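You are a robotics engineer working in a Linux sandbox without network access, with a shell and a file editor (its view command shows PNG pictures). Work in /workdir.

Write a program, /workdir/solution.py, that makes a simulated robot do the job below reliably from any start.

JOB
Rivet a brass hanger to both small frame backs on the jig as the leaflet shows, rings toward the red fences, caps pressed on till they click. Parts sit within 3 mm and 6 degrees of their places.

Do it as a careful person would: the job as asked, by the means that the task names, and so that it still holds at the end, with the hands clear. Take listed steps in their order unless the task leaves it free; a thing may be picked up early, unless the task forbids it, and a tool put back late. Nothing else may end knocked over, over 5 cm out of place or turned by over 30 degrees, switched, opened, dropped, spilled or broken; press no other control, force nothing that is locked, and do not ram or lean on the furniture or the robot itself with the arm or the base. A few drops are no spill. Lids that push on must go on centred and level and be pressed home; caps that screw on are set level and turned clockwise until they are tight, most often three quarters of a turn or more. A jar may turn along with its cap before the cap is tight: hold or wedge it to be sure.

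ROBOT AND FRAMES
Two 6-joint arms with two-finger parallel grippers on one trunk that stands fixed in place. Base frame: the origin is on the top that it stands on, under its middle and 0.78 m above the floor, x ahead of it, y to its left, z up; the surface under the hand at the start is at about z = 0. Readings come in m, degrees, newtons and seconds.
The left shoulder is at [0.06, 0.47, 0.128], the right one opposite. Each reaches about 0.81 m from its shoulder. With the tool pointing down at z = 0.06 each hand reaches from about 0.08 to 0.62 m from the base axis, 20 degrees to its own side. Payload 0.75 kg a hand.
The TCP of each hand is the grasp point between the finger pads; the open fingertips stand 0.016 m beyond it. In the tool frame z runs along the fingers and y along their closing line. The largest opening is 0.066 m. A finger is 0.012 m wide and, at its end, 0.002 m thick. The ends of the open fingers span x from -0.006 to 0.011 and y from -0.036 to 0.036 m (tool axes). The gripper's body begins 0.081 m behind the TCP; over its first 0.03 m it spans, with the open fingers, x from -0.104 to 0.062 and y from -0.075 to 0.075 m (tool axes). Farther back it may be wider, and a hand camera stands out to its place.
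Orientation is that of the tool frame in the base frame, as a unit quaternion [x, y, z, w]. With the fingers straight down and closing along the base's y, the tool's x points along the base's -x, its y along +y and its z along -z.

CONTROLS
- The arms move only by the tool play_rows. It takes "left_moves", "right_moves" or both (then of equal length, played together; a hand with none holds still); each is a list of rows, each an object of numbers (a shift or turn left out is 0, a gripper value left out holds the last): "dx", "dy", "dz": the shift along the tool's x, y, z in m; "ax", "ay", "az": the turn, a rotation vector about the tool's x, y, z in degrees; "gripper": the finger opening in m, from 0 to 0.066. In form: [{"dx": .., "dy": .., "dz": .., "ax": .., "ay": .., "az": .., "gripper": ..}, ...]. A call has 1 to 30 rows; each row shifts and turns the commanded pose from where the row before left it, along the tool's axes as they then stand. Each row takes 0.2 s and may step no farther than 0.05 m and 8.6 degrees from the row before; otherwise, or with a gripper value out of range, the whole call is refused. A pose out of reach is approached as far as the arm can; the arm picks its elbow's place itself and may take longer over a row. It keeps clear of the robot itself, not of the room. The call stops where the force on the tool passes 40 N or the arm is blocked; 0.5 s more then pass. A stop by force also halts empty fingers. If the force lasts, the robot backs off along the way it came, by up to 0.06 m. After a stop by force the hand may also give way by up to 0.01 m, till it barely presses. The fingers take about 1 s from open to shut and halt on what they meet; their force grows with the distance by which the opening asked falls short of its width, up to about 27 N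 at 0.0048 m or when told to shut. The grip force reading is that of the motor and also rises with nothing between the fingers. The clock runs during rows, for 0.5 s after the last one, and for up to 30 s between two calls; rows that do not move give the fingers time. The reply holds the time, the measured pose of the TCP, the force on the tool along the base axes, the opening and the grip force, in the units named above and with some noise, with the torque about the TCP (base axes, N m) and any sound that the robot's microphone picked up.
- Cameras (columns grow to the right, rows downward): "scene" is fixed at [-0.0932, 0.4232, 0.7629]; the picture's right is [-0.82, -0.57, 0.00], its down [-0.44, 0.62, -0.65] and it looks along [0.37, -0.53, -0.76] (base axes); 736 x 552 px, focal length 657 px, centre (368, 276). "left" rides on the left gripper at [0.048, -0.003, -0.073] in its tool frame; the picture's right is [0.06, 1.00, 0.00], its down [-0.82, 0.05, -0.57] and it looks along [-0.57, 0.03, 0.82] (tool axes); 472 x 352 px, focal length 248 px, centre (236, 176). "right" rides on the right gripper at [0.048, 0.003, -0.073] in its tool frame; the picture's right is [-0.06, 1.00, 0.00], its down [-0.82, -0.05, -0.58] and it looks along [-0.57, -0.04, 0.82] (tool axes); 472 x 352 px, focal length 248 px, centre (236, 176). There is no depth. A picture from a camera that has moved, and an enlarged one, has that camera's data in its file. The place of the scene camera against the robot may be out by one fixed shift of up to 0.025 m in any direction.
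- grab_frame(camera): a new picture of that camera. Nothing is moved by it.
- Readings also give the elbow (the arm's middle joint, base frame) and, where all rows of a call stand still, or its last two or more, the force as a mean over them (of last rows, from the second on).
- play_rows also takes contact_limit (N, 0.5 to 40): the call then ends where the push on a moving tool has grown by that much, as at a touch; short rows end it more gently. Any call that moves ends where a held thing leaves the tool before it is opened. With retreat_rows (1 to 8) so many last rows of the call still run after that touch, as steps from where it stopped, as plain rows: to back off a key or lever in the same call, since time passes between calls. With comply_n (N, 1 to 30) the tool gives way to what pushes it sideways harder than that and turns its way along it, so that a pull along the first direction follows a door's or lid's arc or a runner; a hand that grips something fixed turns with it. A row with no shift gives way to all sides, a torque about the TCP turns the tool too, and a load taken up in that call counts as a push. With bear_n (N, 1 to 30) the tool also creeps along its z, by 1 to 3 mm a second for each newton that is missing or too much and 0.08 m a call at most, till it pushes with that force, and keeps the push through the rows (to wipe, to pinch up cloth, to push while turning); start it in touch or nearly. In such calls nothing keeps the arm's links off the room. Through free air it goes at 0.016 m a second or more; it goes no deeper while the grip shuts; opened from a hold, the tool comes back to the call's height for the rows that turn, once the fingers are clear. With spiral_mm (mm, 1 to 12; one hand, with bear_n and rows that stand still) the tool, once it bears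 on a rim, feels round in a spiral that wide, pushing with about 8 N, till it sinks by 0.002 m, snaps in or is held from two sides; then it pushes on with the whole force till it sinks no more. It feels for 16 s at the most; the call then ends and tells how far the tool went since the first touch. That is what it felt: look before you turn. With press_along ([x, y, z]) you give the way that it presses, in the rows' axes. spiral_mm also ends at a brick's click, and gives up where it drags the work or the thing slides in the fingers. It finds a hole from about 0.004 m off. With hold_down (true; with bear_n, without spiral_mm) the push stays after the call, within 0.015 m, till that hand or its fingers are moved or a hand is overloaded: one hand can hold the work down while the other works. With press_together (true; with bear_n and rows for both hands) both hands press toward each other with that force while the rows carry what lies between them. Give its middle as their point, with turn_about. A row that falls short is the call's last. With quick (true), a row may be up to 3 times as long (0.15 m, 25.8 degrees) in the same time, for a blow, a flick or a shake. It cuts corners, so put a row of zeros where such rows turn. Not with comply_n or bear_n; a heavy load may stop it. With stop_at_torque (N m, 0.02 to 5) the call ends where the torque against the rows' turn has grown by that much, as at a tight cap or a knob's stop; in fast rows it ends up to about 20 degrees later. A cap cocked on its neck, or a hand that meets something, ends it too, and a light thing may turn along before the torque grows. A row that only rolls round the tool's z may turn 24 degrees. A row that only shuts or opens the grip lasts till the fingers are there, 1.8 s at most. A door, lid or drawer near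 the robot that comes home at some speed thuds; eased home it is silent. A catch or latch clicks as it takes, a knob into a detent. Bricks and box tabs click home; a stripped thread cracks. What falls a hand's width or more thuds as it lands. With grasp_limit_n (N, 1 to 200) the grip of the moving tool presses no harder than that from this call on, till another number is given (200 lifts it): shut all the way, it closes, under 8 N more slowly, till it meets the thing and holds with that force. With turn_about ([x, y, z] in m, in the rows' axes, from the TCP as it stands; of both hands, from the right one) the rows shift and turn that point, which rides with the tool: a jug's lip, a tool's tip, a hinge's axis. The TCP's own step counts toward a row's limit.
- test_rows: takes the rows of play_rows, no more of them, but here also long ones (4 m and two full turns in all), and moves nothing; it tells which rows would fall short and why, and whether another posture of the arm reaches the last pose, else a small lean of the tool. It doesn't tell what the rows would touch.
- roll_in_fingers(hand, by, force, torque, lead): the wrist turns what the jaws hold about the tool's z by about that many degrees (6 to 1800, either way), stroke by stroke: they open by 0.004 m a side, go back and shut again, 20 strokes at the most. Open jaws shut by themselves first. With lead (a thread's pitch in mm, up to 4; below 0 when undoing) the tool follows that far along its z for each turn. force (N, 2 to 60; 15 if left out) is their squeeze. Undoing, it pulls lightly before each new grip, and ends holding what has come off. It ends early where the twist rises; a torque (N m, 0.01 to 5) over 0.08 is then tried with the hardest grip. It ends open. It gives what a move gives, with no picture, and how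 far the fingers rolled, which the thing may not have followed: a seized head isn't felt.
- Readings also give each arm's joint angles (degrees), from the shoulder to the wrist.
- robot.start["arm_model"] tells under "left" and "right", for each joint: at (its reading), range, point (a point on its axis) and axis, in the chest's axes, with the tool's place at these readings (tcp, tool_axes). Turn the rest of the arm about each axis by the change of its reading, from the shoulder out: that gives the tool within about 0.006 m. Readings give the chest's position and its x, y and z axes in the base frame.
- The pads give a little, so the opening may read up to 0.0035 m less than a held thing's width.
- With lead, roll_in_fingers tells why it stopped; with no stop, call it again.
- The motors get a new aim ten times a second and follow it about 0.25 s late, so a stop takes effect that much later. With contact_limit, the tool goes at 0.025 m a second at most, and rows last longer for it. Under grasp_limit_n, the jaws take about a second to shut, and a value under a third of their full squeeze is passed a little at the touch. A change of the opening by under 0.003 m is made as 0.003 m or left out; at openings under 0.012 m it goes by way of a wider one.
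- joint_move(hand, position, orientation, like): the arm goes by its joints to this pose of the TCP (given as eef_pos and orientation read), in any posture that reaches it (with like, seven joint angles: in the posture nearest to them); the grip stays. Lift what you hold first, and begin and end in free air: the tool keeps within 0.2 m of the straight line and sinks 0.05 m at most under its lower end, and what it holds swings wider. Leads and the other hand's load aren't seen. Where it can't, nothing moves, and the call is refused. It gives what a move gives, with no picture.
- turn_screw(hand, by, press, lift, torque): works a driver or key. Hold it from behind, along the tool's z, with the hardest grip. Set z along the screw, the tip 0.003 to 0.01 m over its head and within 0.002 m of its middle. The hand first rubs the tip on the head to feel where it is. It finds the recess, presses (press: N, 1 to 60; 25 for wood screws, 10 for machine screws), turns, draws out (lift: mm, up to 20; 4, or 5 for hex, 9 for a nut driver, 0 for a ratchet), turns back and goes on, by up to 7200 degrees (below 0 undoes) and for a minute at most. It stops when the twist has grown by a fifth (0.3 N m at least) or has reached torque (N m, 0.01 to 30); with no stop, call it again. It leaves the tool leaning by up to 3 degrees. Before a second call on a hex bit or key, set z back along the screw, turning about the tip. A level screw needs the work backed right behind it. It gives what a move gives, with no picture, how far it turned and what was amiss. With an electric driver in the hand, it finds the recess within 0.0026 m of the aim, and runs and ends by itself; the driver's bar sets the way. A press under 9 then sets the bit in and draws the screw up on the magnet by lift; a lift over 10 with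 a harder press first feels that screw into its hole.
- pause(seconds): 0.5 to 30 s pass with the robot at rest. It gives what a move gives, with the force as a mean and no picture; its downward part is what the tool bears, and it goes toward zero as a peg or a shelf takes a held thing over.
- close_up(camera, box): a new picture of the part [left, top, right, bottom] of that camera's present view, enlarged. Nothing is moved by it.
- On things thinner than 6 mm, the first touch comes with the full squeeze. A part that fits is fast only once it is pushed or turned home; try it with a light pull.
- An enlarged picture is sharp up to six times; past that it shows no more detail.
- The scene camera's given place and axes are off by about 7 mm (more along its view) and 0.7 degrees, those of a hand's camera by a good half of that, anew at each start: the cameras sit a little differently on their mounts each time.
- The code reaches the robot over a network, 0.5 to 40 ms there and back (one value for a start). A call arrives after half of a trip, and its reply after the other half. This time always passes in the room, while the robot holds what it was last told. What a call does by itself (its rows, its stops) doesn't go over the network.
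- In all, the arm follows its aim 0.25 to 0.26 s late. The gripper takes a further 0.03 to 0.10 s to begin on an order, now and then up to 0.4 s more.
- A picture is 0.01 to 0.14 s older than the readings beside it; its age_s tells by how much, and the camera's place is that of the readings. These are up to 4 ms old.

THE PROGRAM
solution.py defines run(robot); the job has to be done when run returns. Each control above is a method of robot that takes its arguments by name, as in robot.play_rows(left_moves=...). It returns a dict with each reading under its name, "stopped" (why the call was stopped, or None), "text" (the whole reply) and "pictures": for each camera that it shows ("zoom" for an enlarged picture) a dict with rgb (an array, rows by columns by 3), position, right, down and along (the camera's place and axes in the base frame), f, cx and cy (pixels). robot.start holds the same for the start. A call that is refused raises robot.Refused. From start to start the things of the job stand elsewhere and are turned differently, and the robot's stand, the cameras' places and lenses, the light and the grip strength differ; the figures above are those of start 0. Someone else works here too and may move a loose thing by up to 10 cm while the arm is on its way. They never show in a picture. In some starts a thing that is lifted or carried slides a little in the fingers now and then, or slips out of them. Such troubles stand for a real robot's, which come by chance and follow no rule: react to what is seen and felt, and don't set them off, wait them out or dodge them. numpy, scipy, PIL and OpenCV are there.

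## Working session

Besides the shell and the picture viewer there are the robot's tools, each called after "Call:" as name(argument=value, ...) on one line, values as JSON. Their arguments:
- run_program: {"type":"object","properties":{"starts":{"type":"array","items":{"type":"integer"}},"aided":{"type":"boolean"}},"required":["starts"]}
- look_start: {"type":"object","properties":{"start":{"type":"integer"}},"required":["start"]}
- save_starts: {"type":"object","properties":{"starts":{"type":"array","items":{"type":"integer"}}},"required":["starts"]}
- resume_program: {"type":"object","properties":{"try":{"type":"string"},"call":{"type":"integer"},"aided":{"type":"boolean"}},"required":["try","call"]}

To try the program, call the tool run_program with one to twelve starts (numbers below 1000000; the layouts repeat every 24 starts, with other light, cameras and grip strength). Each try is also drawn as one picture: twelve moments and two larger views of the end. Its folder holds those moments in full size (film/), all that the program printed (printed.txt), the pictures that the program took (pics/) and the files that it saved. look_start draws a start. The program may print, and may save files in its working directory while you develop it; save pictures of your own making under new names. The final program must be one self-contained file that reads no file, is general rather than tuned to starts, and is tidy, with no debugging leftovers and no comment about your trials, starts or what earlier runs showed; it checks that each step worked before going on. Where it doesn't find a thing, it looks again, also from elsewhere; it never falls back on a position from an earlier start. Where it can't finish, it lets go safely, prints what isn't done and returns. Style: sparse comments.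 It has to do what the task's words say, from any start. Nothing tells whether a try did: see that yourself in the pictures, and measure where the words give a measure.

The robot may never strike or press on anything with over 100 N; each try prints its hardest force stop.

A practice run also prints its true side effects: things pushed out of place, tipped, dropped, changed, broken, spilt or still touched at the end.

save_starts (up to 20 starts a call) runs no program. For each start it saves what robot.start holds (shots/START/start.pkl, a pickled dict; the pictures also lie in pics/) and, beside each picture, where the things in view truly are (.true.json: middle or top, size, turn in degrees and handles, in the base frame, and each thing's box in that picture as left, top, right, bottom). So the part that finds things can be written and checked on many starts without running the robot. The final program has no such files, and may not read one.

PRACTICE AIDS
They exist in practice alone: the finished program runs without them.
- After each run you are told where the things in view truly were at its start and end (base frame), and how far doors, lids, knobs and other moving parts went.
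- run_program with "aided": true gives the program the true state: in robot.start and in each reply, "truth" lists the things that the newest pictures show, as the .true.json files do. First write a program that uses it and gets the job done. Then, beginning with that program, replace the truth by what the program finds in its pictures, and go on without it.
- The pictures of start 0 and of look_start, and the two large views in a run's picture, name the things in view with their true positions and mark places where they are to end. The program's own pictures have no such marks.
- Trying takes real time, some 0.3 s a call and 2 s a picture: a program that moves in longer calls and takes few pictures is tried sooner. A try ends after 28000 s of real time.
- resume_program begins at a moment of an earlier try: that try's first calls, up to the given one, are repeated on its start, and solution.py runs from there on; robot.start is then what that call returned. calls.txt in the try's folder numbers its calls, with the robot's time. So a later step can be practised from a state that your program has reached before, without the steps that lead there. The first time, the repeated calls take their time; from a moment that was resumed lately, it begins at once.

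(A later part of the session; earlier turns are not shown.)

```bash
cd /workdir && cat dev/vis.py dev/shapes.py
```

```text
def outline(view, M):
    """Pixels, picture normals and depths of edge points (rows of point and tangent)."""
    T = inv(view.T)
    C = apply(T, M[:, :3])
    uv = view.pixel(C)
    t = unit(view.pixel(C + 1e-4 * M[:, 3:6] @ T[:3, :3].T) - uv + 1e-12)
    return uv, t[:, ::-1] * (1, -1), C[:, 2]


def find_edges(view, M, reach):
    """The clearest colour step across each edge point, within reach pixels."""
    uv, n, depth = outline(view, M)
    s = np.arange(-reach - 1, reach + 1.01, 0.5)
    across = uv[:, None] + s[:, None] * n[:, None]
    along = n[:, None, ::-1] * (1, -1)
    profile = sum(sample(view.rgb, across + k * along) for k in (-1.2, 0, 1.2)) / 3
    change = profile[:, 2:] - profile[:, :-2]
    step = np.where(M[:, 6:].any(1)[:, None], (change * M[:, None, 6:]).sum(2), np.linalg.norm(change, axis=2))
    s = s[1:-1]
    i = np.argmax((step * np.exp(-0.5 * (s / reach) ** 2))[:, 1:-1], 1) + 1
    a, b, c = (step[np.arange(len(i)), i + k] for k in (-1, 0, 1))
    offset = s[i] + 0.5 * np.clip(0.5 * (a - c) / np.minimum(a - 2 * b + c, -1e-6), -1, 1)
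    seen = view.inside(uv, reach + 1) & (depth > 0.03) & (sample(view.clear(reach), uv) > 0.5)
    return uv + offset[:, None] * n, n, seen, seen & (b > 5) & (b >= np.maximum(a, c))


def fit_edges(views, model, spread, reaches):
    """Fit parameters so that model(x, view) lies on the edges seen; gives them, their information and the support."""
    x, spread = np.zeros(len(spread)), np.asarray(spread, float)
    for reach in reaches:
        found = [find_edges(v, model(x, v), reach) for v in views]
        scale = max(0.4, reach / 5)

        def misfit(y):
            return np.concatenate([((v.project(model(y, v)[ok, :3]) - uv[ok]) * n[ok]).sum(1)
                                   for v, (uv, n, _, ok) in zip(views, found)])

        for _ in range(3):
            r = misfit(x)
            J = np.column_stack([(misfit(x + 1e-3 * d) - r) / 1e-3 for d in np.diag(spread)])
            w = 1 / (1 + (r / scale) ** 2) / (2 * scale) ** 2
            H = J.T * w @ J + np.eye(len(x))
            x = x - spread * np.linalg.solve(H, J.T @ (w * r) + x / spread)
    good = np.sum(np.abs(misfit(x)) < 1)
    return x, H / np.outer(spread, spread), good / max(1, sum(f[2].sum() for f in found)), good


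def carried(T, M):
    return np.hstack([apply(T, M[:, :3]), M[:, 3:6] @ T[:3, :3].T, M[:, 6:]])


def redness(view):
    smooth = cv2.GaussianBlur(view.rgb, (0, 0), 1) + 10
    return np.clip(np.log(smooth[..., 0] / smooth[..., 1]), -0.15, 0.75)


def patch(x0, x1, y0, y1, z, step):
    x, y = np.meshgrid(*(np.linspace(a, b, 2 + int((b - a) / step)) for a, b in ((x0, x1), (y0, y1))))
    return np.column_stack([x.ravel(), y.ravel(), np.full(x.size, z)])


def jig_edges(eye):
    edges = []
    for y in (-ANVIL_Y, ANVIL_Y):
        left, right = y + ANVIL_HALF, y - ANVIL_HALF
        end = ANVIL_Z if eye[0] < 0.091 else 0.058
        edges += [segment((-0.06, right, ANVIL_Z), (0.08, right, ANVIL_Z), colour=STEEL),
                  segment((0.08, left, ANVIL_Z), (-0.06, left, ANVIL_Z), colour=STEEL),
                  segment((-0.06, left, ANVIL_Z), (-0.06, right, ANVIL_Z), 0.003, STEEL),
                  segment((0.091, right, end), (0.091, left, end), 0.003, STEEL),
                  segment((0.103, right, 0.058), (0.103, left, 0.058), 0.003, RED),
                  circle(vec(POCKET_X, y, ANVIL_Z), POCKET_R, colour=-STEEL)]
    return np.vstack(edges)


def jig_colours():
    parts = [(patch(-0.05, 0.08, -0.012, 0.012, 0.018, 0.02), 0.35), (patch(-0.1, -0.09, -0.11, 0.11, 0.018, 0.03), 0.35),
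             (patch(-0.13, -0.12, -0.12, 0.12, BOARD_Z, 0.03), -0.15)]
    for y in (-ANVIL_Y, ANVIL_Y):
        parts += [(patch(0.094, 0.1, y - 0.023, y + 0.023, 0.058, 0.006), 0.75),
                  (patch(-0.055, 0.08, y - 0.022, y + 0.022, ANVIL_Z, 0.02), -0.05)]
    red = np.concatenate([np.full(len(P), value) for P, value in parts])
    return np.vstack([P for P, _ in parts]), red


def best_pose(view, poses):
    """Of these poses of the jig in the camera's frame, the one whose colours agree best with the picture."""
    P, red = jig_colours()
    image, clear, scores = redness(view), view.clear(2), []
    for block in np.array_split(poses, 1 + len(poses) // 3000):
        uv = view.pixel(P @ block[:, :3, :3].transpose(0, 2, 1) + block[:, None, :3, 3])
        seen = view.inside(uv) * sample(clear, uv)
        scores.append((seen * (0.06 - np.minimum((sample(image, uv) - red) ** 2, 0.15))).sum(1))
    return poses[np.argmax(np.concatenate(scores))]


def find_jig(view):
    grid = np.stack(np.meshgrid(np.arange(0.15, 0.55, 0.008), np.arange(-0.3, 0.3, 0.008)), -1).reshape(-1, 2)
    poses = np.concatenate([np.tile(pose(turn(Z, a), (0, 0, 0)), (len(grid), 1, 1)) for a in range(-30, 31, 5)])
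    poses[:, :2, 3] = np.tile(grid, (len(poses) // len(grid), 1))
    return view.T @ best_pose(view, inv(view.T) @ poses)


def locate_camera(view, edges, spread, reaches, least):
    """The camera's pose by known edges and its information, or None if fewer than the least number fit."""
    model = lambda x, v: carried(view.T @ inv(nudge(x)) @ inv(view.T), edges)
    x, information, support, count = fit_edges([view], model, np.repeat(spread, 3), reaches)
    log("sight", round(support, 2), count, "move", gap(view.T, view.T @ nudge(x))[:3] * 1e3)
    return (view.T @ nudge(x), information) if support > 0.6 and count >= least else None


def sight_jig(arm, view, rough, in_sight=None):
    """Locate the hand's camera against the jig and add that to the arm's calibration."""
    if rough:
        tilts = np.radians(np.stack(np.meshgrid(*[np.arange(-10, 10.1, 1)] * 2, np.arange(-8, 8.1, 2)), -1).reshape(-1, 3))
        poses = np.tile(np.eye(4), (len(tilts), 1, 1))
        poses[:, :3, :3] = rot(tilts)
        view.T = inv(best_pose(view, poses @ inv(view.T)))
    edges = jig_edges(view.T[:3, 3])
    if in_sight:
        edges = edges[in_sight(view.T[:3, 3], edges[:, :3] + 0.0005 * Z)]
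    sighting = locate_camera(view, edges, (0.02, 0.1), (12, 10, 8, 6, 4, 3, 2, 2), 80)
    if sighting:
        arm.calibrate(*sighting, arm.q)
    return bool(sighting)


def sight_fingers(arm, views):
    """Locate the camera against the open fingers, which alone stay sharp in the mean of several views."""
    view, edges = copy.copy(arm.lens), []
    view.rgb, view.T = np.mean([v.rgb for v in views], 0), arm.mount
    for s in (-1, 1):
        near, far = vec(0.00932, s * 0.03141, 0.016), vec(-0.00153, s * 0.03295, 0.016)
        for start, way, length in ((near, vec(0.2235, s * 0.362, -1), 0.045), (far, vec(-0.168, 0, -1), 0.05), (far, X, 0.008)):
            edges.append(segment(start + 0.002 * way, start + length * way, 0.0015))
    sighting = locate_camera(view, np.vstack(edges), (0.002, 0.005), (8, 6, 4, 3, 2, 2), 80)
    if sighting:
        arm.calibrate(*sighting)


class Turned:
    """A part with a round outline. Its rims are radius and height in mm, and whether the rim is sharp."""

    def __init__(self, name, rims, waist, lying, topples):
        self.name, self.lying, self.topples = name, lying, topples
        self.profile, self.sharp = np.array(rims)[:, :2] / 1000, [rim[2] for rim in rims]
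        self.middle, self.radius, self.grain = vec(0, 0, self.profile[[0, -1], 1].mean()), 0.011, 1.7e-4
        self.waist = self.profile[waist:waist + 2]
        self.rims = [circle(vec(0, 0, z), r, 2 * int(4 + 3000 * r)) for r, z in self.profile]
        self.points = np.vstack(self.rims)[:, :3]

    def edges(self, T, eye):
        """The sharp rims in sight and the silhouette."""
        rows = [np.column_stack([rim, np.full(len(rim), sharp)]) for rim, sharp in zip(self.rims, self.sharp)]
        eye = apply(inv(T), eye)
        rho, toward = np.hypot(*eye[:2]), np.arctan2(eye[1], eye[0])
        for (r0, z0), (r1, z1) in zip(self.profile, self.profile[1:]):
            ratio = (r0 + (eye[2] - z0) * (r1 - r0) / (z1 - z0)) / rho if z1 - z0 > 0.0012 else 1
            for a in (toward + np.arccos(ratio), toward - np.arccos(ratio)) if abs(ratio) < 0.999 else ():
                out = vec(np.cos(a), np.sin(a), 0)
                side = segment(r0 * out + z0 * Z, r1 * out + z1 * Z, 0.001 * np.linalg.norm(eye) / rho)
                rows.append(np.column_stack([side, np.ones(len(side))]))
        M = np.vstack(rows)
        steps = np.outer((1, -1), np.geomspace(3e-4, 0.016, 12))[..., None, None]
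        ray = M[:, :3] + steps * unit(eye - M[:, :3])
        within = np.interp(ray[..., 2], *self.profile.T[::-1], -1, -1) - np.hypot(ray[..., 0], ray[..., 1])
        before, behind = within.max(1) > 3e-5
        return carried(T, M[~before & (~behind | (M[:, 9] > 0)), :9])

    def rests(self, step=10):
        """The poses in which it can lie at the origin."""
        tilts = [(self.lying, a) for a in range(0, 360, step)] + [(0, 0)] + [(180, 0)] * (self.lying == 90)
        return [self.resting(turn(Z, a) @ turn(Y, tilt)) for tilt, a in tilts]

    def resting(self, R):
        return pose(R, -R @ self.middle * (1, 1, 0) - (self.points @ R[2]).min() * Z)


class Ring:
    """A round edge, such as the rim of a pocket."""

    middle, radius, grain = np.zeros(3), 0.011, 1.7e-4

    def __init__(self, name, radius):
        self.name, self.rim = name, circle(np.zeros(3), radius, int(12 + 6000 * radius))

    def edges(self, T, eye):
        return carried(T, self.rim)


class Back:
    """A frame back: the origin is the middle of its underside, x points to the end with the hole."""

    name, middle, radius, grain = "frame back", vec(0, 0, 0.003), 0.1, 5e-4
    half, hole = vec(0.09, 0.05, 0.0015), vec(POCKET_X, 0, 0.003)
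    points = box_points(-half, half, 0.012) + 0.0015 * Z

    def edges(self, T, eye, sharp=False):
        """The outline; sharp leaves out the sides whose face shows, where the edge is seen double."""
        eye, corners = apply(inv(T), eye), [self.half * c for c in ((-1, -1, 0), (1, -1, 0), (1, 1, 0), (-1, 1, 0))]
        rows = []
        for a, b in zip(corners, corners[1:] + corners):
            top = 0.003 * Z * (np.cross(b - a, eye - a)[2] > 0)
            if top.any() or not sharp:
                rows.append(segment(a + top, b + top, 0.004, WOOD))
        return carried(T, np.vstack(rows))


class Hanger:
    """A hanger: the origin is under the middle of its hole, x points to the ring."""

    name, middle, radius, grain = "hanger", vec(0.017, 0, 0.002), 0.026, 2e-4
    points = box_points(vec(-0.009, -0.014, 0), vec(0.043, 0.014, 0.006), 0.007)

    def __init__(self):
        end = circle(0.0015 * Z, 0.009, 48)
        self.tab = np.vstack([circle(0.0015 * Z, 0.00363, 24), end[end[:, 0] < 0]]
                             + [segment((0, y, 0.0015), (0.017, y, 0.0015), 0.0012) for y in (-0.009, 0.009)])
        ring = vec((23.4, -13.1, 3), (31.3, -13.1, 3), (40.1, -7.2, 3), (42, 0, 3)) / 1000
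        ring = np.vstack([ring, ring[-2::-1] * (1, -1, 1)])
        self.rods = [(vec(0.021, -0.008, 0.003), vec(0.021, 0.008, 0.003), 0.003)]
        self.rods += [(a, b, 0.00115) for a, b in zip(ring, ring[1:])]

    def edges(self, T, eye):
        eye, rows = apply(inv(T), eye), [self.tab]
        for a, b, radius in self.rods:
            out = radius * unit(np.cross(b - a, eye - a))
            rows += [segment(a + side, b + side, 0.0022) for side in (out, -out)]
        return carried(T, np.vstack(rows))

    def rests(self, step=10):
        return [tip_at(turn(Z, a), np.zeros(3), self.middle * (1, 1, 0)) for a in range(0, 360, step // 2)]


RIVET = Turned("rivet", [(6.1, 0, 1), (7, 0.7, 0), (7, 1.7, 1), (3, 1.7, 1), (3, 12.8, 0), (1.9, 14.5, 1)], 3, 110, 40)
CAP = Turned("cap", [(3.35, 0, 1), (7.1, 0, 1), (7.1, 7.6, 0), (5.95, 9.4, 1), (3, 10, 0)], 1, 90, 35)
STUB = Turned("rivet's tip", [(3, -7.5, 0), (3, -1.7, 0), (1.9, 0, 1)], 0, 90, 0)
POCKET, HOLE, CROWN = Ring("pocket", POCKET_R), Ring("hole", 0.0038), Ring("rivet's end", 0.0019)
BACK, HANGER = Back(), Hanger()


def shrunk(view, k):
    small = copy.copy(view)
    small.size = np.round(view.size * min(1, k))
    k = small.size[0] / view.size[0]
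    small.f, small.c = view.f * k, (view.c + 0.5) * k - 0.5
    small.rgb = cv2.resize(view.rgb, tuple(small.size.astype(int)), interpolation=cv2.INTER_AREA)
    return small


def edge_field(view):
    """Sharp edges as vectors of their doubled angle; soft shading and shadows drop out."""
    image = cv2.GaussianBlur(view.rgb, (0, 0), 0.7)
    gx, gy = (cv2.Sobel(image, cv2.CV_32F, *d) / 8 for d in ((1, 0), (0, 1)))
    power = (gx * gx + gy * gy).sum(2) + 1e-6
    ridge = np.maximum(np.sqrt(power) - cv2.GaussianBlur(np.sqrt(power), (0, 0), 2.5), 0) ** 2
    weight = ridge / (ridge + 1 + 2 * np.percentile(power, 25)) * view.clear(1) / power
    return np.dstack([(gx * gx - gy * gy).sum(2), (2 * gx * gy).sum(2)]) * weight[..., None]


def field_of(view, grain, blur):
    """The view with its edge field in place of colours, at no finer than grain pixels a radian."""
    field = shrunk(view, grain / view.f)
    field.rgb = cv2.GaussianBlur(edge_field(field), (0, 0), blur)
    return field


def weights(normals):
    """Edge directions as doubled angles: plain, and times either part of themselves, which shows a one-sided match."""
    d = np.column_stack([normals[:, 0] ** 2 - normals[:, 1] ** 2, 2 * normals.prod(1)]).astype(np.float32)
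    return np.stack([d, d * d[:, :1], d * d[:, 1:]])


def agreement(field, shape, T, wary):
    uv, n, _ = outline(field, shape.edges(T, field.T[:3, 3]))
    seen = field.inside(uv) * sample(field.clear(1), uv)
    total, *lopsided = (sample(field.rgb, uv) * weights(n)).sum(2) @ seen / max(seen.sum(), 0.4 * len(seen))
    return total - wary * np.hypot(*lopsided)


def match(view, shape, guesses, span, wary):
    """Each guessed pose shifted level, by up to span, to where it follows the edges best; best first."""
    coarse = 2.6 * shape.grain
    grain = np.median([apply(inv(view.T), T[:3, 3])[2] for T in guesses]) / coarse
    field = field_of(view, 2 * grain, 0.5)
    field.rgb = cv2.GaussianBlur(field.rgb, (0, 0), 0.6 * field.f / grain)
    field = shrunk(field, grain / field.f)
    n, found = int(span / coarse * min(1, field.f / grain)) + 1, []
    padded = np.pad(field.rgb, ((2 * n + 1,) * 2,) * 2 + ((0, 0),))
    windows = np.lib.stride_tricks.sliding_window_view(padded, (2 * n + 1,) * 2, (0, 1))
    for T in guesses:
        uv, normal, _ = outline(field, shape.edges(T, view.T[:3, 3]))
        u, v = np.clip(np.round(uv).astype(int) + n + 1, 0, np.array(windows.shape[1::-1]) - 1).T
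        total, *lopsided = np.tensordot(weights(normal), windows[v, u], 2) / len(u)
        score = total - wary * np.hypot(*lopsided)
        C = apply(T, shape.middle)
        shift = np.array(np.unravel_index(score.argmax(), score.shape))[::-1] - n
        found.append((score.max(), shifted(T, field.on_level(field.project(C) + shift, C[2]) - C)))
    return sorted(found, key=lambda f: -f[0])


def refine(view, shape, T, spread, reaches):
    """Fit a part's pose to a picture; spread is how far it may shift and turn about its middle."""
    C = apply(T, shape.middle)
    change = lambda x: pose(np.eye(3), C) @ nudge(x) @ pose(np.eye(3), -C)
    for stage in (reaches[:-2], reaches[-2:]):
        edges = shape.edges(T, view.T[:3, 3])
        T = change(fit_edges([view], lambda x, v: carried(change(x), edges), spread, stage)[0]) @ T
    return T


def recognise(view, shape, guesses, span, spread, wary=0):
    """How well the best pose near the guesses fits (0 to 1), and that pose; wary discounts mere straight lines."""
    rough = match(view, shape, guesses, span, wary)
    view = shrunk(view, apply(inv(view.T), rough[0][1][:3, 3])[2] / shape.grain / view.f)
    field = field_of(view, view.f, 0.7)
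    fits = [refine(view, shape, T, spread, (4, 3, 2, 2)) for _, T in rough[:8]]
    return max(((agreement(field, shape, T, wary), T) for T in fits), key=lambda f: f[0])
```

```bash
cd /workdir && cat dev/plan.py dev/setup.py
```

```text
def finger_points(width):
    back = np.r_[0:0.06:0.003, 0.06:0.09:0.008]
    half, thick = np.minimum(0.005 + 0.36 * back, 0.027), np.minimum(0.002 + 0.43 * back, 0.026)
    return np.vstack([np.column_stack([TIP[0] + a * half, side * (width / 2 + b * thick), TIP[2] - back])
                      for side in (-1, 1) for a in (-1, -0.5, 0, 0.5, 1) for b in (0, 1)])


HAND_POINTS = np.vstack([box_points(*map(np.array, corners), 0.015) for corners in (
    ((-0.023, -0.075, -0.106), (0.023, 0.075, -0.08)), ((-0.036, -0.03, -0.19), (0.036, 0.03, -0.1)),
    ((0.04, -0.01, -0.092), (0.062, 0.01, -0.066)), ((-0.105, -0.022, -0.158), (-0.05, 0.022, -0.11)))])


def block(lo, hi):
    lo, hi = np.array(lo), np.array(hi)
    return pose(np.eye(3), (lo + hi) / 2), (hi - lo) / 2


def slab(T):
    return T @ spot(0, 0, -0.001), BACK.half + 0.0025 * Z


def distance(P, solid):
    d = np.abs(apply(inv(solid[0]), P)) - solid[1]
    return np.linalg.norm(np.maximum(d, 0), axis=-1) + np.minimum(d.max(-1), 0)


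class Room:
    """What the arms have to keep clear of."""

    def __init__(self, arms):
        self.arms, self.loose, self.trail, self.misses, self.clicks = arms, {}, None, [], {}
        for arm in arms:
            arm.pair = arms
        self.fixed = [
            block((-0.5, -0.8, -0.05), (0.062, 0.8, 0)), block((0, -0.8, -0.05), (0.16, 0.209, 0)),  # paving
            block((0, -0.8, -0.05), (0.5, 0.15, 0)),
            block((-0.14, -0.34, -0.05), (0.14, 0.34, BOARD_Z)), block((-0.115, -0.13, 0), (0.115, 0.13, 0.019)),  # board, jig
            (pose(turn(Y, 25), (0.245, -0.1, 0.12)), vec(0.03, 0.215, 0.155)),  # leaflet
            (pose(turn(Z, -75), (-0.075, 0.4, 0.039)), vec(0.031, 0.016, 0.039)),  # stamp
            (pose(turn(Z, 26), (0.2, -0.46, 0.038)), vec(0.09, 0.095, 0.038)),  # caddy
            block((-0.1, -0.9, 0), (0.18, -0.6, 0.16)), block((-0.125, 0.49, 0), (0.35, 0.7, 0.035))]  # boards, ink pad, rubble
        for s in (-1, 1):
            y, h = s * ANVIL_Y, ANVIL_HALF
            self.fixed += [block((-0.06, y - h, 0), (0.091, y + h, ANVIL_Z)), block((0.091, y - h, 0), (0.103, y + h, 0.058)),
                           block((-0.055, s * STAND_Y - 0.025, 0), (0.055, s * STAND_Y + 0.025, ANVIL_Z)),
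                           block((-0.027, s * POST_Y - 0.005, 0), (0.017, s * POST_Y + 0.005, POST_Z))]
        self.stacks = [block((0.03, y - 0.015, 0), (0.085, y + 0.015, 0.063)) for y in (-ANVIL_Y, ANVIL_Y)]
        for s in (-1, 1):
            self.loose["back", s] = slab(spot(0, s * STAND_Y, ANVIL_Z))
            self.loose["hanger", s] = block((-0.027, s * POST_Y - 0.015, 0.02), (0.026, s * POST_Y + 0.015, 0.03))

    def solids(self):
        return self.fixed + list(self.loose.values())

    def missed(self, P):
        """The closing lines along which the fingers have tried in vain at a place."""
        return [line for Q, line in self.misses if np.linalg.norm(P - Q) < 0.005]

    def level(self, P):
        """The height of whatever lies at these places."""
        z = np.full(np.shape(P)[:-1], FLOORS[0])
        for T, half in self.solids():
            over = np.all(np.abs(apply(inv(T), P * vec(1, 1, 0) + T[2, 3] * Z)[..., :2]) < half[:2], -1)
            z = np.where(over, np.maximum(z, T[2, 3] + half[2]), z)
        return z

    def in_sight(self, eye, P):
        seen = np.ones(len(P), bool)
        for T, half in self.solids():
            a, b = apply(inv(T), P), apply(inv(T), eye)
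            t = (np.stack([-half, half])[:, None] - a) / (b - a + 1e-12)
            seen &= np.maximum(t.min(0).max(1), 0) > np.minimum(t.max(0).min(1), 1)
        return seen

    def limbs(self, arm, q):
        joints = apply(arm.base, arm.kin.chain(q + arm.offsets)[1])
        t = np.linspace(0, 1, 10)[:, None]
        return np.vstack([a + t * (b - a) for a, b in ((joints[1], joints[2]), (joints[2], joints[4]))])

    def body_room(self, T):
        body = apply(T, HAND_POINTS)
        return min([body[:, 2].min()] + [distance(body, s).min() for s in self.solids()])

    def hand_room(self, T, width, load=None, floor=True):
        """The hand's distance from things; without floor, from none that lie below the fingertips."""
        P = apply(T, finger_points(width) if load is None else np.vstack([finger_points(width), load]))
        low = -1 if floor else P[:, 2].min() + 0.001
        return min([self.body_room(T)] + [P[:, 2].min()] * floor
                   + [distance(P, s).min() for s in self.solids() + self.stacks * floor if s[0][2, 3] + s[1][2] > low])

    def body_points(self, arm, q):
        """Points that stand for a whole arm, and their radii."""
        limbs = self.limbs(arm, q)
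        hand = apply(arm.tool(q), np.vstack([HAND_POINTS[::3], finger_points(arm.width)[::17]]))
        return np.vstack([limbs, hand]), np.r_[np.full(len(limbs), 0.04), np.full(len(hand), 0.005)]

    def arm_room(self, arm, q):
        P, radii = self.body_points(arm, q)
        limbs, hand = P[radii > 0.01], P[radii < 0.01]
        trunk = np.linalg.norm(P[:, :2] - arm.base[:2, 3], axis=1) - radii - np.where(P[:, 2] < 0.08, 0.06, 0.03)
        foot = np.linalg.norm(hand[:, :2] - limbs[0, :2], axis=1) - np.interp(hand[:, 2], (0.1, 0.17, 0.22), (0.105, 0.08, 0))
        own = np.linalg.norm(hand[:, None] - limbs[:10], axis=2) - 0.035
        return min([gaps.min() for gaps in (trunk, foot, own)] + [distance(limbs, s).min() - 0.04 for s in self.fixed])

    def other(self, arm):
        return self.arms[self.arms[0] is arm]

    def room(self, arm, q):
        (A, a), (B, b) = self.body_points(arm, q), self.body_points(self.other(arm), self.other(arm).q)
        apart = np.linalg.norm(A[:, None] - B, axis=2) - a[:, None] - b
        load = apply(arm.held[1], arm.held[0].points[::2]) if arm.held else None
        return min(self.hand_room(arm.tool(q), arm.width, load), self.arm_room(arm, q), apart.min())

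    def route(self, arm, T, *onward):
        """Straight up, across by the joints, straight down; as low as leaves room, and open to the poses onward."""
        goal = arm.posture(T)
        if goal is None:
            return None
        now, ways = arm.tool(), []
        onward = [arm.solve(P, goal) for P in onward]
        if any(q is None for q in onward):
            return None
        for height in (0, 0.07, 0.1, 0.13, 0.16, 0.2, 0.24):
            up, down = (arm.rise(q, height - P[2, 3]) for q, P in ((arm.q, now), (goal, T)))
            n = 2 + int(np.abs(down[-1] - up[-1]).max() / 0.07)
            across = [up[-1] + t * (down[-1] - up[-1]) for t in (1 - np.cos(np.linspace(0, np.pi, n + 1))) / 2]
            room = min(self.room(arm, q) for q in across)
            path = up[1:] + across[1:] + down[-2::-1]
            if room > 0.018 and arm.can(path, onward):
                return path
            if 0.004 < room <= 0.018:
                ways.append((room, path))
        return next((path for _, path in sorted(ways, key=lambda w: -w[0]) if arm.can(path, onward)), None)

    def reach(self, arm, T, *onward, grip=None):
        """Go to a pose if there is a way."""
        for _ in range(3):
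            path = self.route(arm, T, *onward)
            if path is None:
                break
            arm.follow(path, grip)
            if np.linalg.norm(gap(arm.tool(), T)[:3]) < 0.012:
                return True
        return False

    def travel(self, arm, T, grip=None):
        if not self.reach(arm, T, grip=grip):
            raise Trouble(f"no clear way for the {arm.side} hand")

    def visit(self, arm, T):
        """Go to a pose to look from, if there is ample room."""
        q = arm.posture(T)
        if q is None or min(self.hand_room(T, OPEN), self.arm_room(arm, q)) < 0.022:
            return False
        self.park(self.other(arm))
        return self.reach(arm, T, grip=OPEN)

    def park(self, arm):
        T = arm.base @ pose(facing(0), (0.26, arm.sign * 0.41, 0.22))
        if np.linalg.norm(gap(arm.tool(), T)[:3]) > 0.025:
            self.travel(arm, T)


def aimed(arm, R, target, reach):
    """The tool pose with axes R whose camera has the target in its free upper part, reach away."""
    sight = arm.mount[:3, :3] @ unit(vec(0, -0.38, 1))
    return pose(R, target - R @ (arm.mount[:3, 3] + reach * sight))


def locate(room):
    left, right = room.arms
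    for arm, x, y in ((right, 0.27, -0.1), (left, 0.27, 0.08), (right, 0.35, -0.15), (right, 0.2, -0.1)):
        for each in room.arms:
            each.base = each.stand = np.eye(4)
            T = pose(facing(0), (x, y, 0.25) if each is arm else (0.26, each.sign * 0.41, 0.25))
            each.move(T, grip=0.066)
        arm.base = arm.stand = inv(find_jig(arm.look()))
        if sight_jig(arm, arm.look(), True):
            return arm
    raise Trouble("the jig is not to be seen")


def calibrate(room, arm):
    s, views = arm.sign, []
    for yaw, lean, roll, y, reach in ((-90, 12, -90, 0.02, 0.27), (-90, 5, -20, 0.02, 0.24), (-60, 0, -110, 0.03, 0.2),
                                      (0, 0, 0, 0.064, 0.17), (-10, 35, 0, 0.02, 0.22), (-25, 70, -90, 0.03, 0.26),
                                      (-140, 25, -140, 0.02, 0.22), (-90, 35, 0, 0.0, 0.22)):
        R = facing(s * yaw, lean, s * roll)
        for T in (aimed(arm, R, vec(0.02, s * (y + more), ANVIL_Z), reach) for more in (0, 0.03, 0.06)):
            if room.visit(arm, T):
                views.append(arm.look())
                sight_jig(arm, views[-1], len(arm.sightings) < 3)
                break
        else:
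            log("skip", yaw, lean, roll)
    if len(arm.sightings) < 4:
        raise Trouble(f"the {arm.side} camera does not find the jig")
    before = arm.mount
    sight_fingers(arm, views)
    log("fingers", (apply(before @ inv(arm.mount), TIP) - TIP) * 1e3)
    log(arm.side, "offsets", np.degrees(arm.errors[:6]), "mount", arm.errors[6:9] * 1e3, np.degrees(arm.errors[9:12]),
        "base", inv(arm.base)[:3, 3] * 1e3, np.degrees(rotvec(arm.base[:3, :3])), "band", np.degrees(arm.band))


def prepare(room):
    first = locate(room)
    second = room.other(first)
    second.base = first.base
    calibrate(room, first)
    room.park(first)
    second.base = second.stand = first.base
    calibrate(room, second)
    room.park(second)
```

```bash
cd /workdir && cat dev/small.py dev/search.py
```

```text
LEVEL = (0.002, 0.002, 0.0001, 1e-5, 1e-5, 1e-5)
FLAT = (0.003, 0.003, 0.0001, 0.002, 0.002, 0.1)
PLUMB = (0.003, 0.003, 0.001, 0.002, 0.002, 0.1)
FREE = (0.003, 0.003, 0.003, 0.1, 0.1, 0.1)


def tilt(T):
    return np.degrees(np.arccos(np.clip(T[2, 2], -1, 1)))


def lies(T):
    return abs(T[2, 2]) < 0.7


def heading(v):
    return np.degrees(np.arctan2(v[1], v[0]))


def watch(arm, shape, T, span, spread=FLAT):
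    view = arm.zoom(apply(T, shape.middle), 1.1 * shape.radius + span)
    score, T = recognise(view, shape, [T], span, spread)
    keep_view("watch", view, (shape.name, T, score))
    return score, T


def look_at(room, P, reach, arms=None, yaws=(-40, -90, 0, 90, -140, 45)):
    """Bring the nearest camera that can get there to a fresh view of a place; gives its arm."""
    for arm in sorted(arms or room.arms, key=lambda arm: np.linalg.norm(arm.tool()[:3, 3] - P)):
        for lean, yaw in itertools.product((0, 20, 40), yaws):
            T = aimed(arm, facing(arm.sign * yaw, lean), P, reach)
            fresh = np.linalg.norm(gap(arm.tool(), T)[3:]) > 0.1
            if fresh and room.in_sight((T @ arm.mount)[:3, 3], P[None] + 0.002 * Z)[0] and room.visit(arm, T):
                return arm
    raise Trouble("there is no place to look from")


def strain(room, arm, T, width, margin):
    """How awkward a pose is for precise work, 0 at best; None where it will not do."""
    free = room.hand_room(T, width, floor=False)
    q = arm.posture(T) if free > margin else None
    if q is None or q[2] < 0.6 or arm.solve(shifted(T, 0.035 * Z), q) is None or room.arm_room(arm, q) < 0.005:
        return None
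    return (max(0, 1 - free / 0.008) ** 2 * 3 + max(0, 1 - q[2]) * 2 + max(0, q[2] - 2.5) * 5 + max(0, 0.6 - q[4]) * 2
            + 0.05 * abs(q[5]))


def endwise(T, R):
    return abs(T[:3, 2] @ R[:, 1]) > 0.7


def slant(T, R):
    return np.degrees(np.arccos(np.clip(-R[:, 2] @ T[:3, 2], -1, 1)))


def waist_of(shape, T, R):
    """The two rims between which fingers with axes R hold a part; a rivet is taken by its head from that side."""
    return shape.profile[1:3] if shape is RIVET and slant(T, R) > 132 else shape.waist


def girth(shape, T, R):
    return 0.018 if shape is HANGER else shape.profile[-1, 1] if endwise(T, R) else 2 * waist_of(shape, T, R)[0, 0]


def pinch(shape, T, R):
    """The tool pose with axes R whose fingertips best cover the waist of a part at T, and how well (0 to 1)."""
    if shape is HANGER:
        return tip_at(R, apply(T, (0.011, 0, -0.0025 * (abs(T[2, 3] - POST_Z) < 0.003)))), 1
    (radius, s0), (_, s1) = waist_of(shape, T, R)
    P = apply(T, shape.points)
    waist = apply(T, np.outer(np.linspace(s0, s1, 12), Z))
    wider = P[np.hypot(*shape.points[:, :2].T) > radius + 0.001][:0 if endwise(T, R) else None]
    lowest = P[:, 2].min() + (0.0025 if not lies(T) else 0 if len(wider) else 0.0015) + 0.005 * abs(R[2, 0])
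    ahead, heights = np.meshgrid(np.arange(-0.008, 0.0081, 0.0005), lowest + np.arange(0, 0.006, 0.0005))
    tips = waist.mean(0) * (1, 1, 0) + np.outer(ahead, np.cross(R[:, 1], Z)) + np.outer(heights, Z)

    def depth(points):
        x, _, z = np.moveaxis((points - tips[:, None]) @ R, -1, 0)
        return np.minimum(-z, 0.005 - 0.36 * z - np.abs(x))

    cover = np.sqrt(np.clip(depth(waist) / 0.006, 0, 1)).mean(1)
    if len(wider):
        cover *= depth(wider).max(1) < (-0.0022 if lies(T) else -0.003)
    return tip_at(R, tips[cover.argmax()]), cover.max()


def beside(shape, H, R, P):
    """The tool pose from which the camera sees P past the held part."""
    return tip_at(R, P + 0.018 * Z - unit(R[:, 0] * (1, 1, 0)) * (0.017 if shape is HANGER else 0.013), H[:3, 3])


def upright_hold(room, arm, shape, H, P, width):
    """The least strain with which a held part can be stood upright at P, and the tool's axes for it or None."""
    level = rot(np.cross(H[:3, 2], Z) * np.radians(tilt(H)) / max(1e-9, np.hypot(*H[:2, 2])))
    holds = [H[:3, :3].T] if shape is HANGER else [turn(Z, yaw) @ level for yaw in range(0, 360, 15)]
    options = [(strain(room, arm, tip_at(R, P, H[:3, 3]), width + SPARE, 0.0003), R) for R in holds
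               if R[2, 2] < -0.6 and arm.posture(beside(shape, H, R, P)) is not None]
    return min((o for o in options if o[0] is not None), key=lambda o: o[0], default=(4, None))


def squeeze_in(room, shape, T, G):
    """The opening and the shift off centre with which the fingers get down beside a part, and the cost; or None."""
    R = G[:3, :3]
    width, extent = girth(shape, T, R), 2 * np.abs(apply(inv(G) @ T, shape.points)[:, 1]).max() * lies(T)
    for spare, aside, cost in ((SPARE, 0, 0), (0.005, 0, 2), (0.005, 0.0025, 3), (0.005, -0.0025, 3)):
        opening, shift = max(width + spare, extent + 0.003), aside * np.cross(R[:, 1], Z)
        if room.hand_room(shifted(G, shift), opening, floor=False) > spare / 8:
            return opening, shift, cost
    return None


def grasps(room, arm, shape, T, P):
    """Ways to take a part that is bound for P, with their cost; if it isn't upright, so that the wrist can right it."""
    if shape is HANGER:
        ways = itertools.product([heading(T[:3, 0])], range(-20, 21, 10))
    elif lies(T):
        ways = itertools.product(heading(T[:3, 2]) + np.arange(0, 360, 15), range(-45, 46, 5))
    else:
        ways = itertools.product(range(0, 360, 15), (-45, -35, -25, -12, 0, 12, 25, 35, 45))
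    C, onward = apply(T, shape.middle), {}
    for R in itertools.starmap(facing, ways):
        G, cover = pinch(shape, T, R)
        eye = (shifted(G, 0.01 * Z) @ arm.mount)[:3, 3]
        fit = cover > 0.15 and room.in_sight(eye, C[None])[0] and squeeze_in(room, shape, T, G)
        cost = strain(room, arm, shifted(G, fit[1]), fit[0], 0) if fit else None
        if cost is not None:
            H, askew = inv(G) @ T, np.arcsin(min(1, abs(R[:, 1] @ T[:3, 2])))
            lean = tuple(np.round(H[:3, 2], 1))
            if lean not in onward:
                onward[lean] = upright_hold(room, arm, shape, H, P, girth(shape, T, R))[0]
            cost += fit[2] + onward[lean] + 3 * sum(abs(line @ R[:, 1]) > 0.85 for line in room.missed(C))
            cost += slant(T, R) / 30 + max(0, 0.5 - cover) * 4 + 8 * np.sin(askew) + 12 * max(0, np.sin(2 * askew) - 0.5)
            yield cost, arm, R, *fit[:2]


def in_hand(arm, shape, H):
    """The pose of the held part in the tool's frame, as it is seen now."""
    if arm.width < 0.003:
        raise Trouble(f"the {shape.name} has left the hand")
    view = arm.zoom(apply(arm.tool() @ H, shape.middle), 1.1 * shape.radius + 0.004)
    score, T = recognise(view, shape, [arm.tool() @ H], 0.004, LEVEL)
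    keep_view("watch", view, (shape.name, T, score))
    log("in hand", round(score, 2), arm.width, gap(H, inv(arm.tool()) @ T)[:3] * 1e3, diagnose(arm, view, shape, T))
    seen = inv(arm.tool()) @ T
    arm.held = shape, seen if score > 0.25 and abs(gap(H, seen)[1]) < 0.002 else H
    return arm.held[1]


def pick(room, shape, T, P):
    """Take a small part, rather with the hand on the side of its goal P; gives the arm and the part's pose in it."""
    options = [o for arm in room.arms for o in grasps(room, arm, shape, T, P)]
    options.sort(key=lambda o: o[0] + (o[1].sign * P[1] < 0) * (1 if P[1] > 0 else 5))
    C = room.trail = apply(T, shape.middle)
    higher = (0, 0.0015, -0.001)[len(room.missed(C)) % 3]
    for _, arm, R, opening, shift in options[:30]:
        G, width = shifted(pinch(shape, T, R)[0], shift), girth(shape, T, R)
        room.park(room.other(arm))
        if room.reach(arm, shifted(G, 0.022 * Z), G, grip=opening):
            break
    else:
        room.misses.append((C, np.zeros(3)))
        raise Trouble(f"the {shape.name} is out of reach")
    room.misses.append((C, R[:, 1]))
    on_floor = abs(apply(G, TIP)[2] - room.level(apply(G, TIP))) < 0.001 + 0.005 * abs(R[2, 0])
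    score, seen = watch(arm, shape, T, 0.006, FLAT if lies(T) else PLUMB)
    log("pick", arm.side, shape.name, round(tilt(T)), round(heading(-R[:, 0])), round(180 - tilt(pose(R, Z))), endwise(T, R), round(opening * 1e3), shift * 1e3, "seen", round(score, 2), gap(T, seen)[:3] * 1e3)
    if score < 0.2:
        raise Trouble(f"the {shape.name} is no longer where it was")
    if lies(T) or shape is HANGER:
        R = turn(Z, np.degrees(gap(T, seen)[5])) @ R
    G = shifted(pinch(shape, seen, R)[0], shift + higher * Z)
    at = arm.poise(G, TIP, 0.004, 8e-4)
    arm.follow([at(0.002), at(-0.0012 * on_floor)], free=False)
    log("at", gap(G, arm.tool())[:3] * 1e3)
    if abs(arm.grip(0, 15) + 0.001 - width) > 0.002:
        log("width", arm.width)
        release(arm)
        raise Trouble(f"the fingers missed the {shape.name}")
    H = inv(arm.tool()) @ seen
    across = H[:3, 1 if shape is HANGER else 2]
    wanted = np.sign(across[1]) * Y if shape is HANGER or endwise(T, R) else unit(across * (1, 0, 1))
    waist = 0.011 * X if shape is HANGER else waist_of(shape, T, R)[:, 1].mean() * Z
    H = tip_at(rot(np.cross(across, wanted)) @ H[:3, :3], apply(H, waist) * (1, 0, 1), waist)
    H = in_hand(arm, shape, H)
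    arm.move(shifted(arm.tool(), 0.025 * Z), 0.01)
    room.misses.pop()
    return arm, in_hand(arm, shape, H)


def release(arm):
    arm.grip(min(OPEN, arm.width + SPARE))
    arm.held = None
    arm.move(shifted(arm.tool(), 0.022 * Z), 0.008)


def set_aright(room, arm, shape, H, spots):
    """Put a held part down as nearly upright as the wrist allows, or else lying so that the next grip can right it."""
    options, width = [], arm.width + SPARE
    for P, yaw, lean in itertools.product(spots, range(0, 360, 15), range(-60, 61, 10)):
        R = facing(yaw, lean)
        T = pose(R, np.zeros(3)) @ H
        stands = tilt(T) < shape.topples
        if not stands and abs(tilt(T) - shape.lying) > 25:
            continue
        low = min(apply(T, shape.points)[:, 2].min(), (finger_points(width) @ R[2]).min())
        G = pose(R, P + (0.0008 - low) * Z - apply(T, shape.middle) * (1, 1, 0))
        rest = shifted(shape.resting(np.eye(3) if stands else turn(Z, heading(T[:3, 2])) @ turn(Y, shape.lying)), P)
        cost = strain(room, arm, G, width, 0.0003)
        if cost is not None and not stands:
            again = [strain(room, arm, pinch(shape, rest, facing(heading(T[:3, 2]) + a, b))[0], width, 0.0003)
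                     for a, b in ((0, -40), (180, 40))]
            cost += 8 + min([5] + [more for more in again if more is not None])
        if cost is not None:
            options.append((cost + abs(tilt(T) - tilt(rest)) / 15, G, rest))
    for _, G, rest in sorted(options, key=lambda o: o[0])[:12]:
        if room.reach(arm, shifted(G, 0.015 * Z), G):
            break
    else:
        raise Trouble(f"no way to turn the {shape.name} over")
    at = arm.poise(G, TIP, 0.003, 0.001)
    arm.follow([at(0.001), at(0)], free=False)
    log("aright", round(tilt(arm.tool() @ H)), rest[:3, 3], gap(G, arm.tool())[:3] * 1e3)
    release(arm)
    return apply(rest, shape.middle)


def set_on(room, arm, shape, H, R, mark, T, depth):
    """Find a mark near T, lower a held part along its axis to some depth below it, and let go."""
    room.travel(arm, beside(shape, H, R, T[:3, 3]))
    score, seen = watch(arm, mark, T, 0.004, LEVEL)
    log("target", round(score, 2), gap(T, seen)[:3] * 1e3)
    if score < 0.25:
        raise Trouble(f"the {mark.name} is not to be seen")
    P = room.trail = seen[:3, 3]
    for _ in range(4):
        H = in_hand(arm, shape, H)
        origin = H[:3, 3]
        arm.move(tip_at(R, P + 0.009 * Z, origin), 0.01)
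        at = arm.poise(tip_at(R, P, origin), origin, 0.002, 5e-4)
        arm.follow([at(-h) for h in np.linspace(0, depth, 4)], free=False)
        off = apply(arm.tool(), origin) - P
        slid = np.linalg.norm(in_hand(arm, shape, H)[:3, 3] - origin)
        log("down", off * 1e3, round(slid * 1e3, 1), arm.force)
        if np.hypot(*off[:2]) < 0.0015 and (mark is POCKET or off[2] + 1.5 * slid < -0.5 * depth):
            return release(arm)
        if mark is STUB:
            score, resting = watch(arm, shape, pose(R @ H[:3, :3], P), 0.005, LEVEL)
            H = inv(arm.tool()) @ resting if score > 0.25 else H
        arm.move(shifted(arm.tool(), 0.01 * Z), 0.005)
    raise Trouble(f"the {shape.name} does not go on")


def floors(room, view, C, slack):
    """Where the line of sight through C meets something that a part could lie on, or passes it within slack."""
    P = np.array([view.on_level(view.project(C), z + 0.006) - 0.006 * Z for z in FLOORS])
    return P[np.any(np.abs(room.level(P[:, None] + slack * vec(X, Y, -X, -Y)) - P[:, 2:]) < 0.002, 1)]


def identify(room, arm, shape, C, span):
    """How a part near C lies and how sure that is; not at all where another kind of part fits better."""
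    view = arm.zoom(C, 1.1 * shape.radius + span)

    def fit(kind, slack):
        return max((recognise(view, kind, [shifted(rest, P) for rest in kind.rests()], span + slack / 3, FLAT, 1)
                    for P in floors(room, view, C, slack)), key=lambda f: f[0], default=(0, None))

    score, T = fit(shape, 0.004)
    rival = fit(CAP if shape is RIVET else RIVET, 0.012)[0] if score > 0.15 and shape is not HANGER else 0
    if T is not None: keep_view("watch", view, (shape.name, T, score)); log("identify", shape.name, np.round([score, rival], 2), apply(T, shape.middle) * 1e3, round(tilt(T)), truth_near(arm.robot, C))
    return score * (score >= rival), T


def scan(room, view, shape):
    """The places at which a picture seems to show a part, the likeliest first."""
    P = patch(-0.3, 0.3, -0.52, 0.52, 0, 0.04)
    P[:, 2] = room.level(P)
    near = view.inside(view.project(P), -25) & (P[:, 2] < 0.07) & (np.linalg.norm(P - view.T[:3, 3], axis=1) < 0.36)
    rests, places = shape.rests(20), []
    found = [f for place in P[near] for f in match(view, shape, [shifted(T, place) for T in rests], 0.023, 1)]
    for score, T in sorted(found, key=lambda f: -f[0]):
        C = apply(T, shape.middle)
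        if all(np.linalg.norm(view.project(C) - view.project(D)) > 22 for _, D in places):
            places.append((score, C))
    keep_view("scan", view, (shape.name, places[:8]))
    return places


def bell(P, middle, spread):
    return np.exp(-0.5 * (((P[..., :2] - middle[:2]) / spread) ** 2).sum(-1))


class Search:
    """Looks over the bench bit by bit, always where most of the likely places are still unseen."""

    def __init__(self, room, likely):
        self.room, self.likely, self.tried = room, likely, set()
        P = patch(-0.26, 0.24, -0.48, 0.48, 0, 0.015)
        P[:, 2] = room.level(P) + 0.005
        self.cells = P[P[:, 2] < 0.07]
        self.weight = likely(self.cells)

    def covered(self, arm, T, sight):
        u, v = (arm.lens.pixel(apply(inv(T @ arm.mount), self.cells)) / arm.lens.size).T
        return sight & (np.abs(u - 0.5) < 0.47) & (v > 0.04) & (v < np.where(np.abs(u - 0.5) < 0.13, 0.46, 0.31))

    def advance(self):
        """Go to the next place to look from; gives the arm that is there, or None when little is left to see."""
        options = []
        for eye in patch(-0.2, 0.16, -0.4, 0.4, 0.25, 0.06):
            sight = (np.linalg.norm((self.cells - eye)[:, :2], axis=1) < 0.2) & self.room.in_sight(eye, self.cells)
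            for arm, yaw, lean in itertools.product(self.room.arms, range(0, 360, 45), (-10, 10)):
                key, T = (arm.side, *eye, yaw, lean), tip_at(facing(yaw, lean), eye, arm.mount[:3, 3])
                if key not in self.tried and arm.sign * eye[1] > -0.02:
                    options.append((self.weight @ self.covered(arm, T, sight), key, arm, T, sight))
        for gain, key, arm, T, sight in sorted(options, key=lambda o: -o[0]):
            self.tried.add(key)
            if gain > 1 and self.room.visit(arm, T):
                self.weight[self.covered(arm, arm.tool(), sight)] *= 0.08
                return arm
        return None

    def confirm(self, shape, C):
        """The pose of the part near C as seen from close by, or None."""
        for reach in (0.13, 0.18):
            try:
                score, T = identify(self.room, look_at(self.room, C, reach), shape, C, 0.008)
            except Trouble:
                continue
            if score > 0.25:
                return T
        return None

    def find(self, shape, skip):
        """The pose of a part, other than one at the places to skip (middle and radius), or None."""
        for k, arm in enumerate(iter(self.advance, None)):
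            log("survey", arm.side, (arm.tool() @ arm.mount)[:3, 3] * 1e3, round(heading(-arm.tool()[:3, 0])))
            w, h = arm.lens.size * 0.53
            views = [arm.enlarge((x, 0, x + w, h)) for x in (0, arm.lens.size[0] - w)]
            places = sorted((p for view in views for p in scan(self.room, view, shape)), key=lambda p: -p[0])
            places = [C for _, C in places if self.likely(C) > 0.02 and all(np.hypot(*(C - P)[:2]) > r for P, r in skip)]
            fits = []
            for C in places[:7]:
                fits.append(identify(self.room, arm, shape, C, 0.005))
                if fits[-1][0] > 0.33:
                    break
            score, T = max(fits, key=lambda f: f[0], default=(0, None))
            if score > max(0.17, 0.22 - 0.02 * k):
                C = apply(T, shape.middle)
                closer = self.confirm(shape, C)
                if closer is not None or score > 0.4:
                    return T if closer is None else closer
                skip = skip + [(C, 0.004)]
        return None
```

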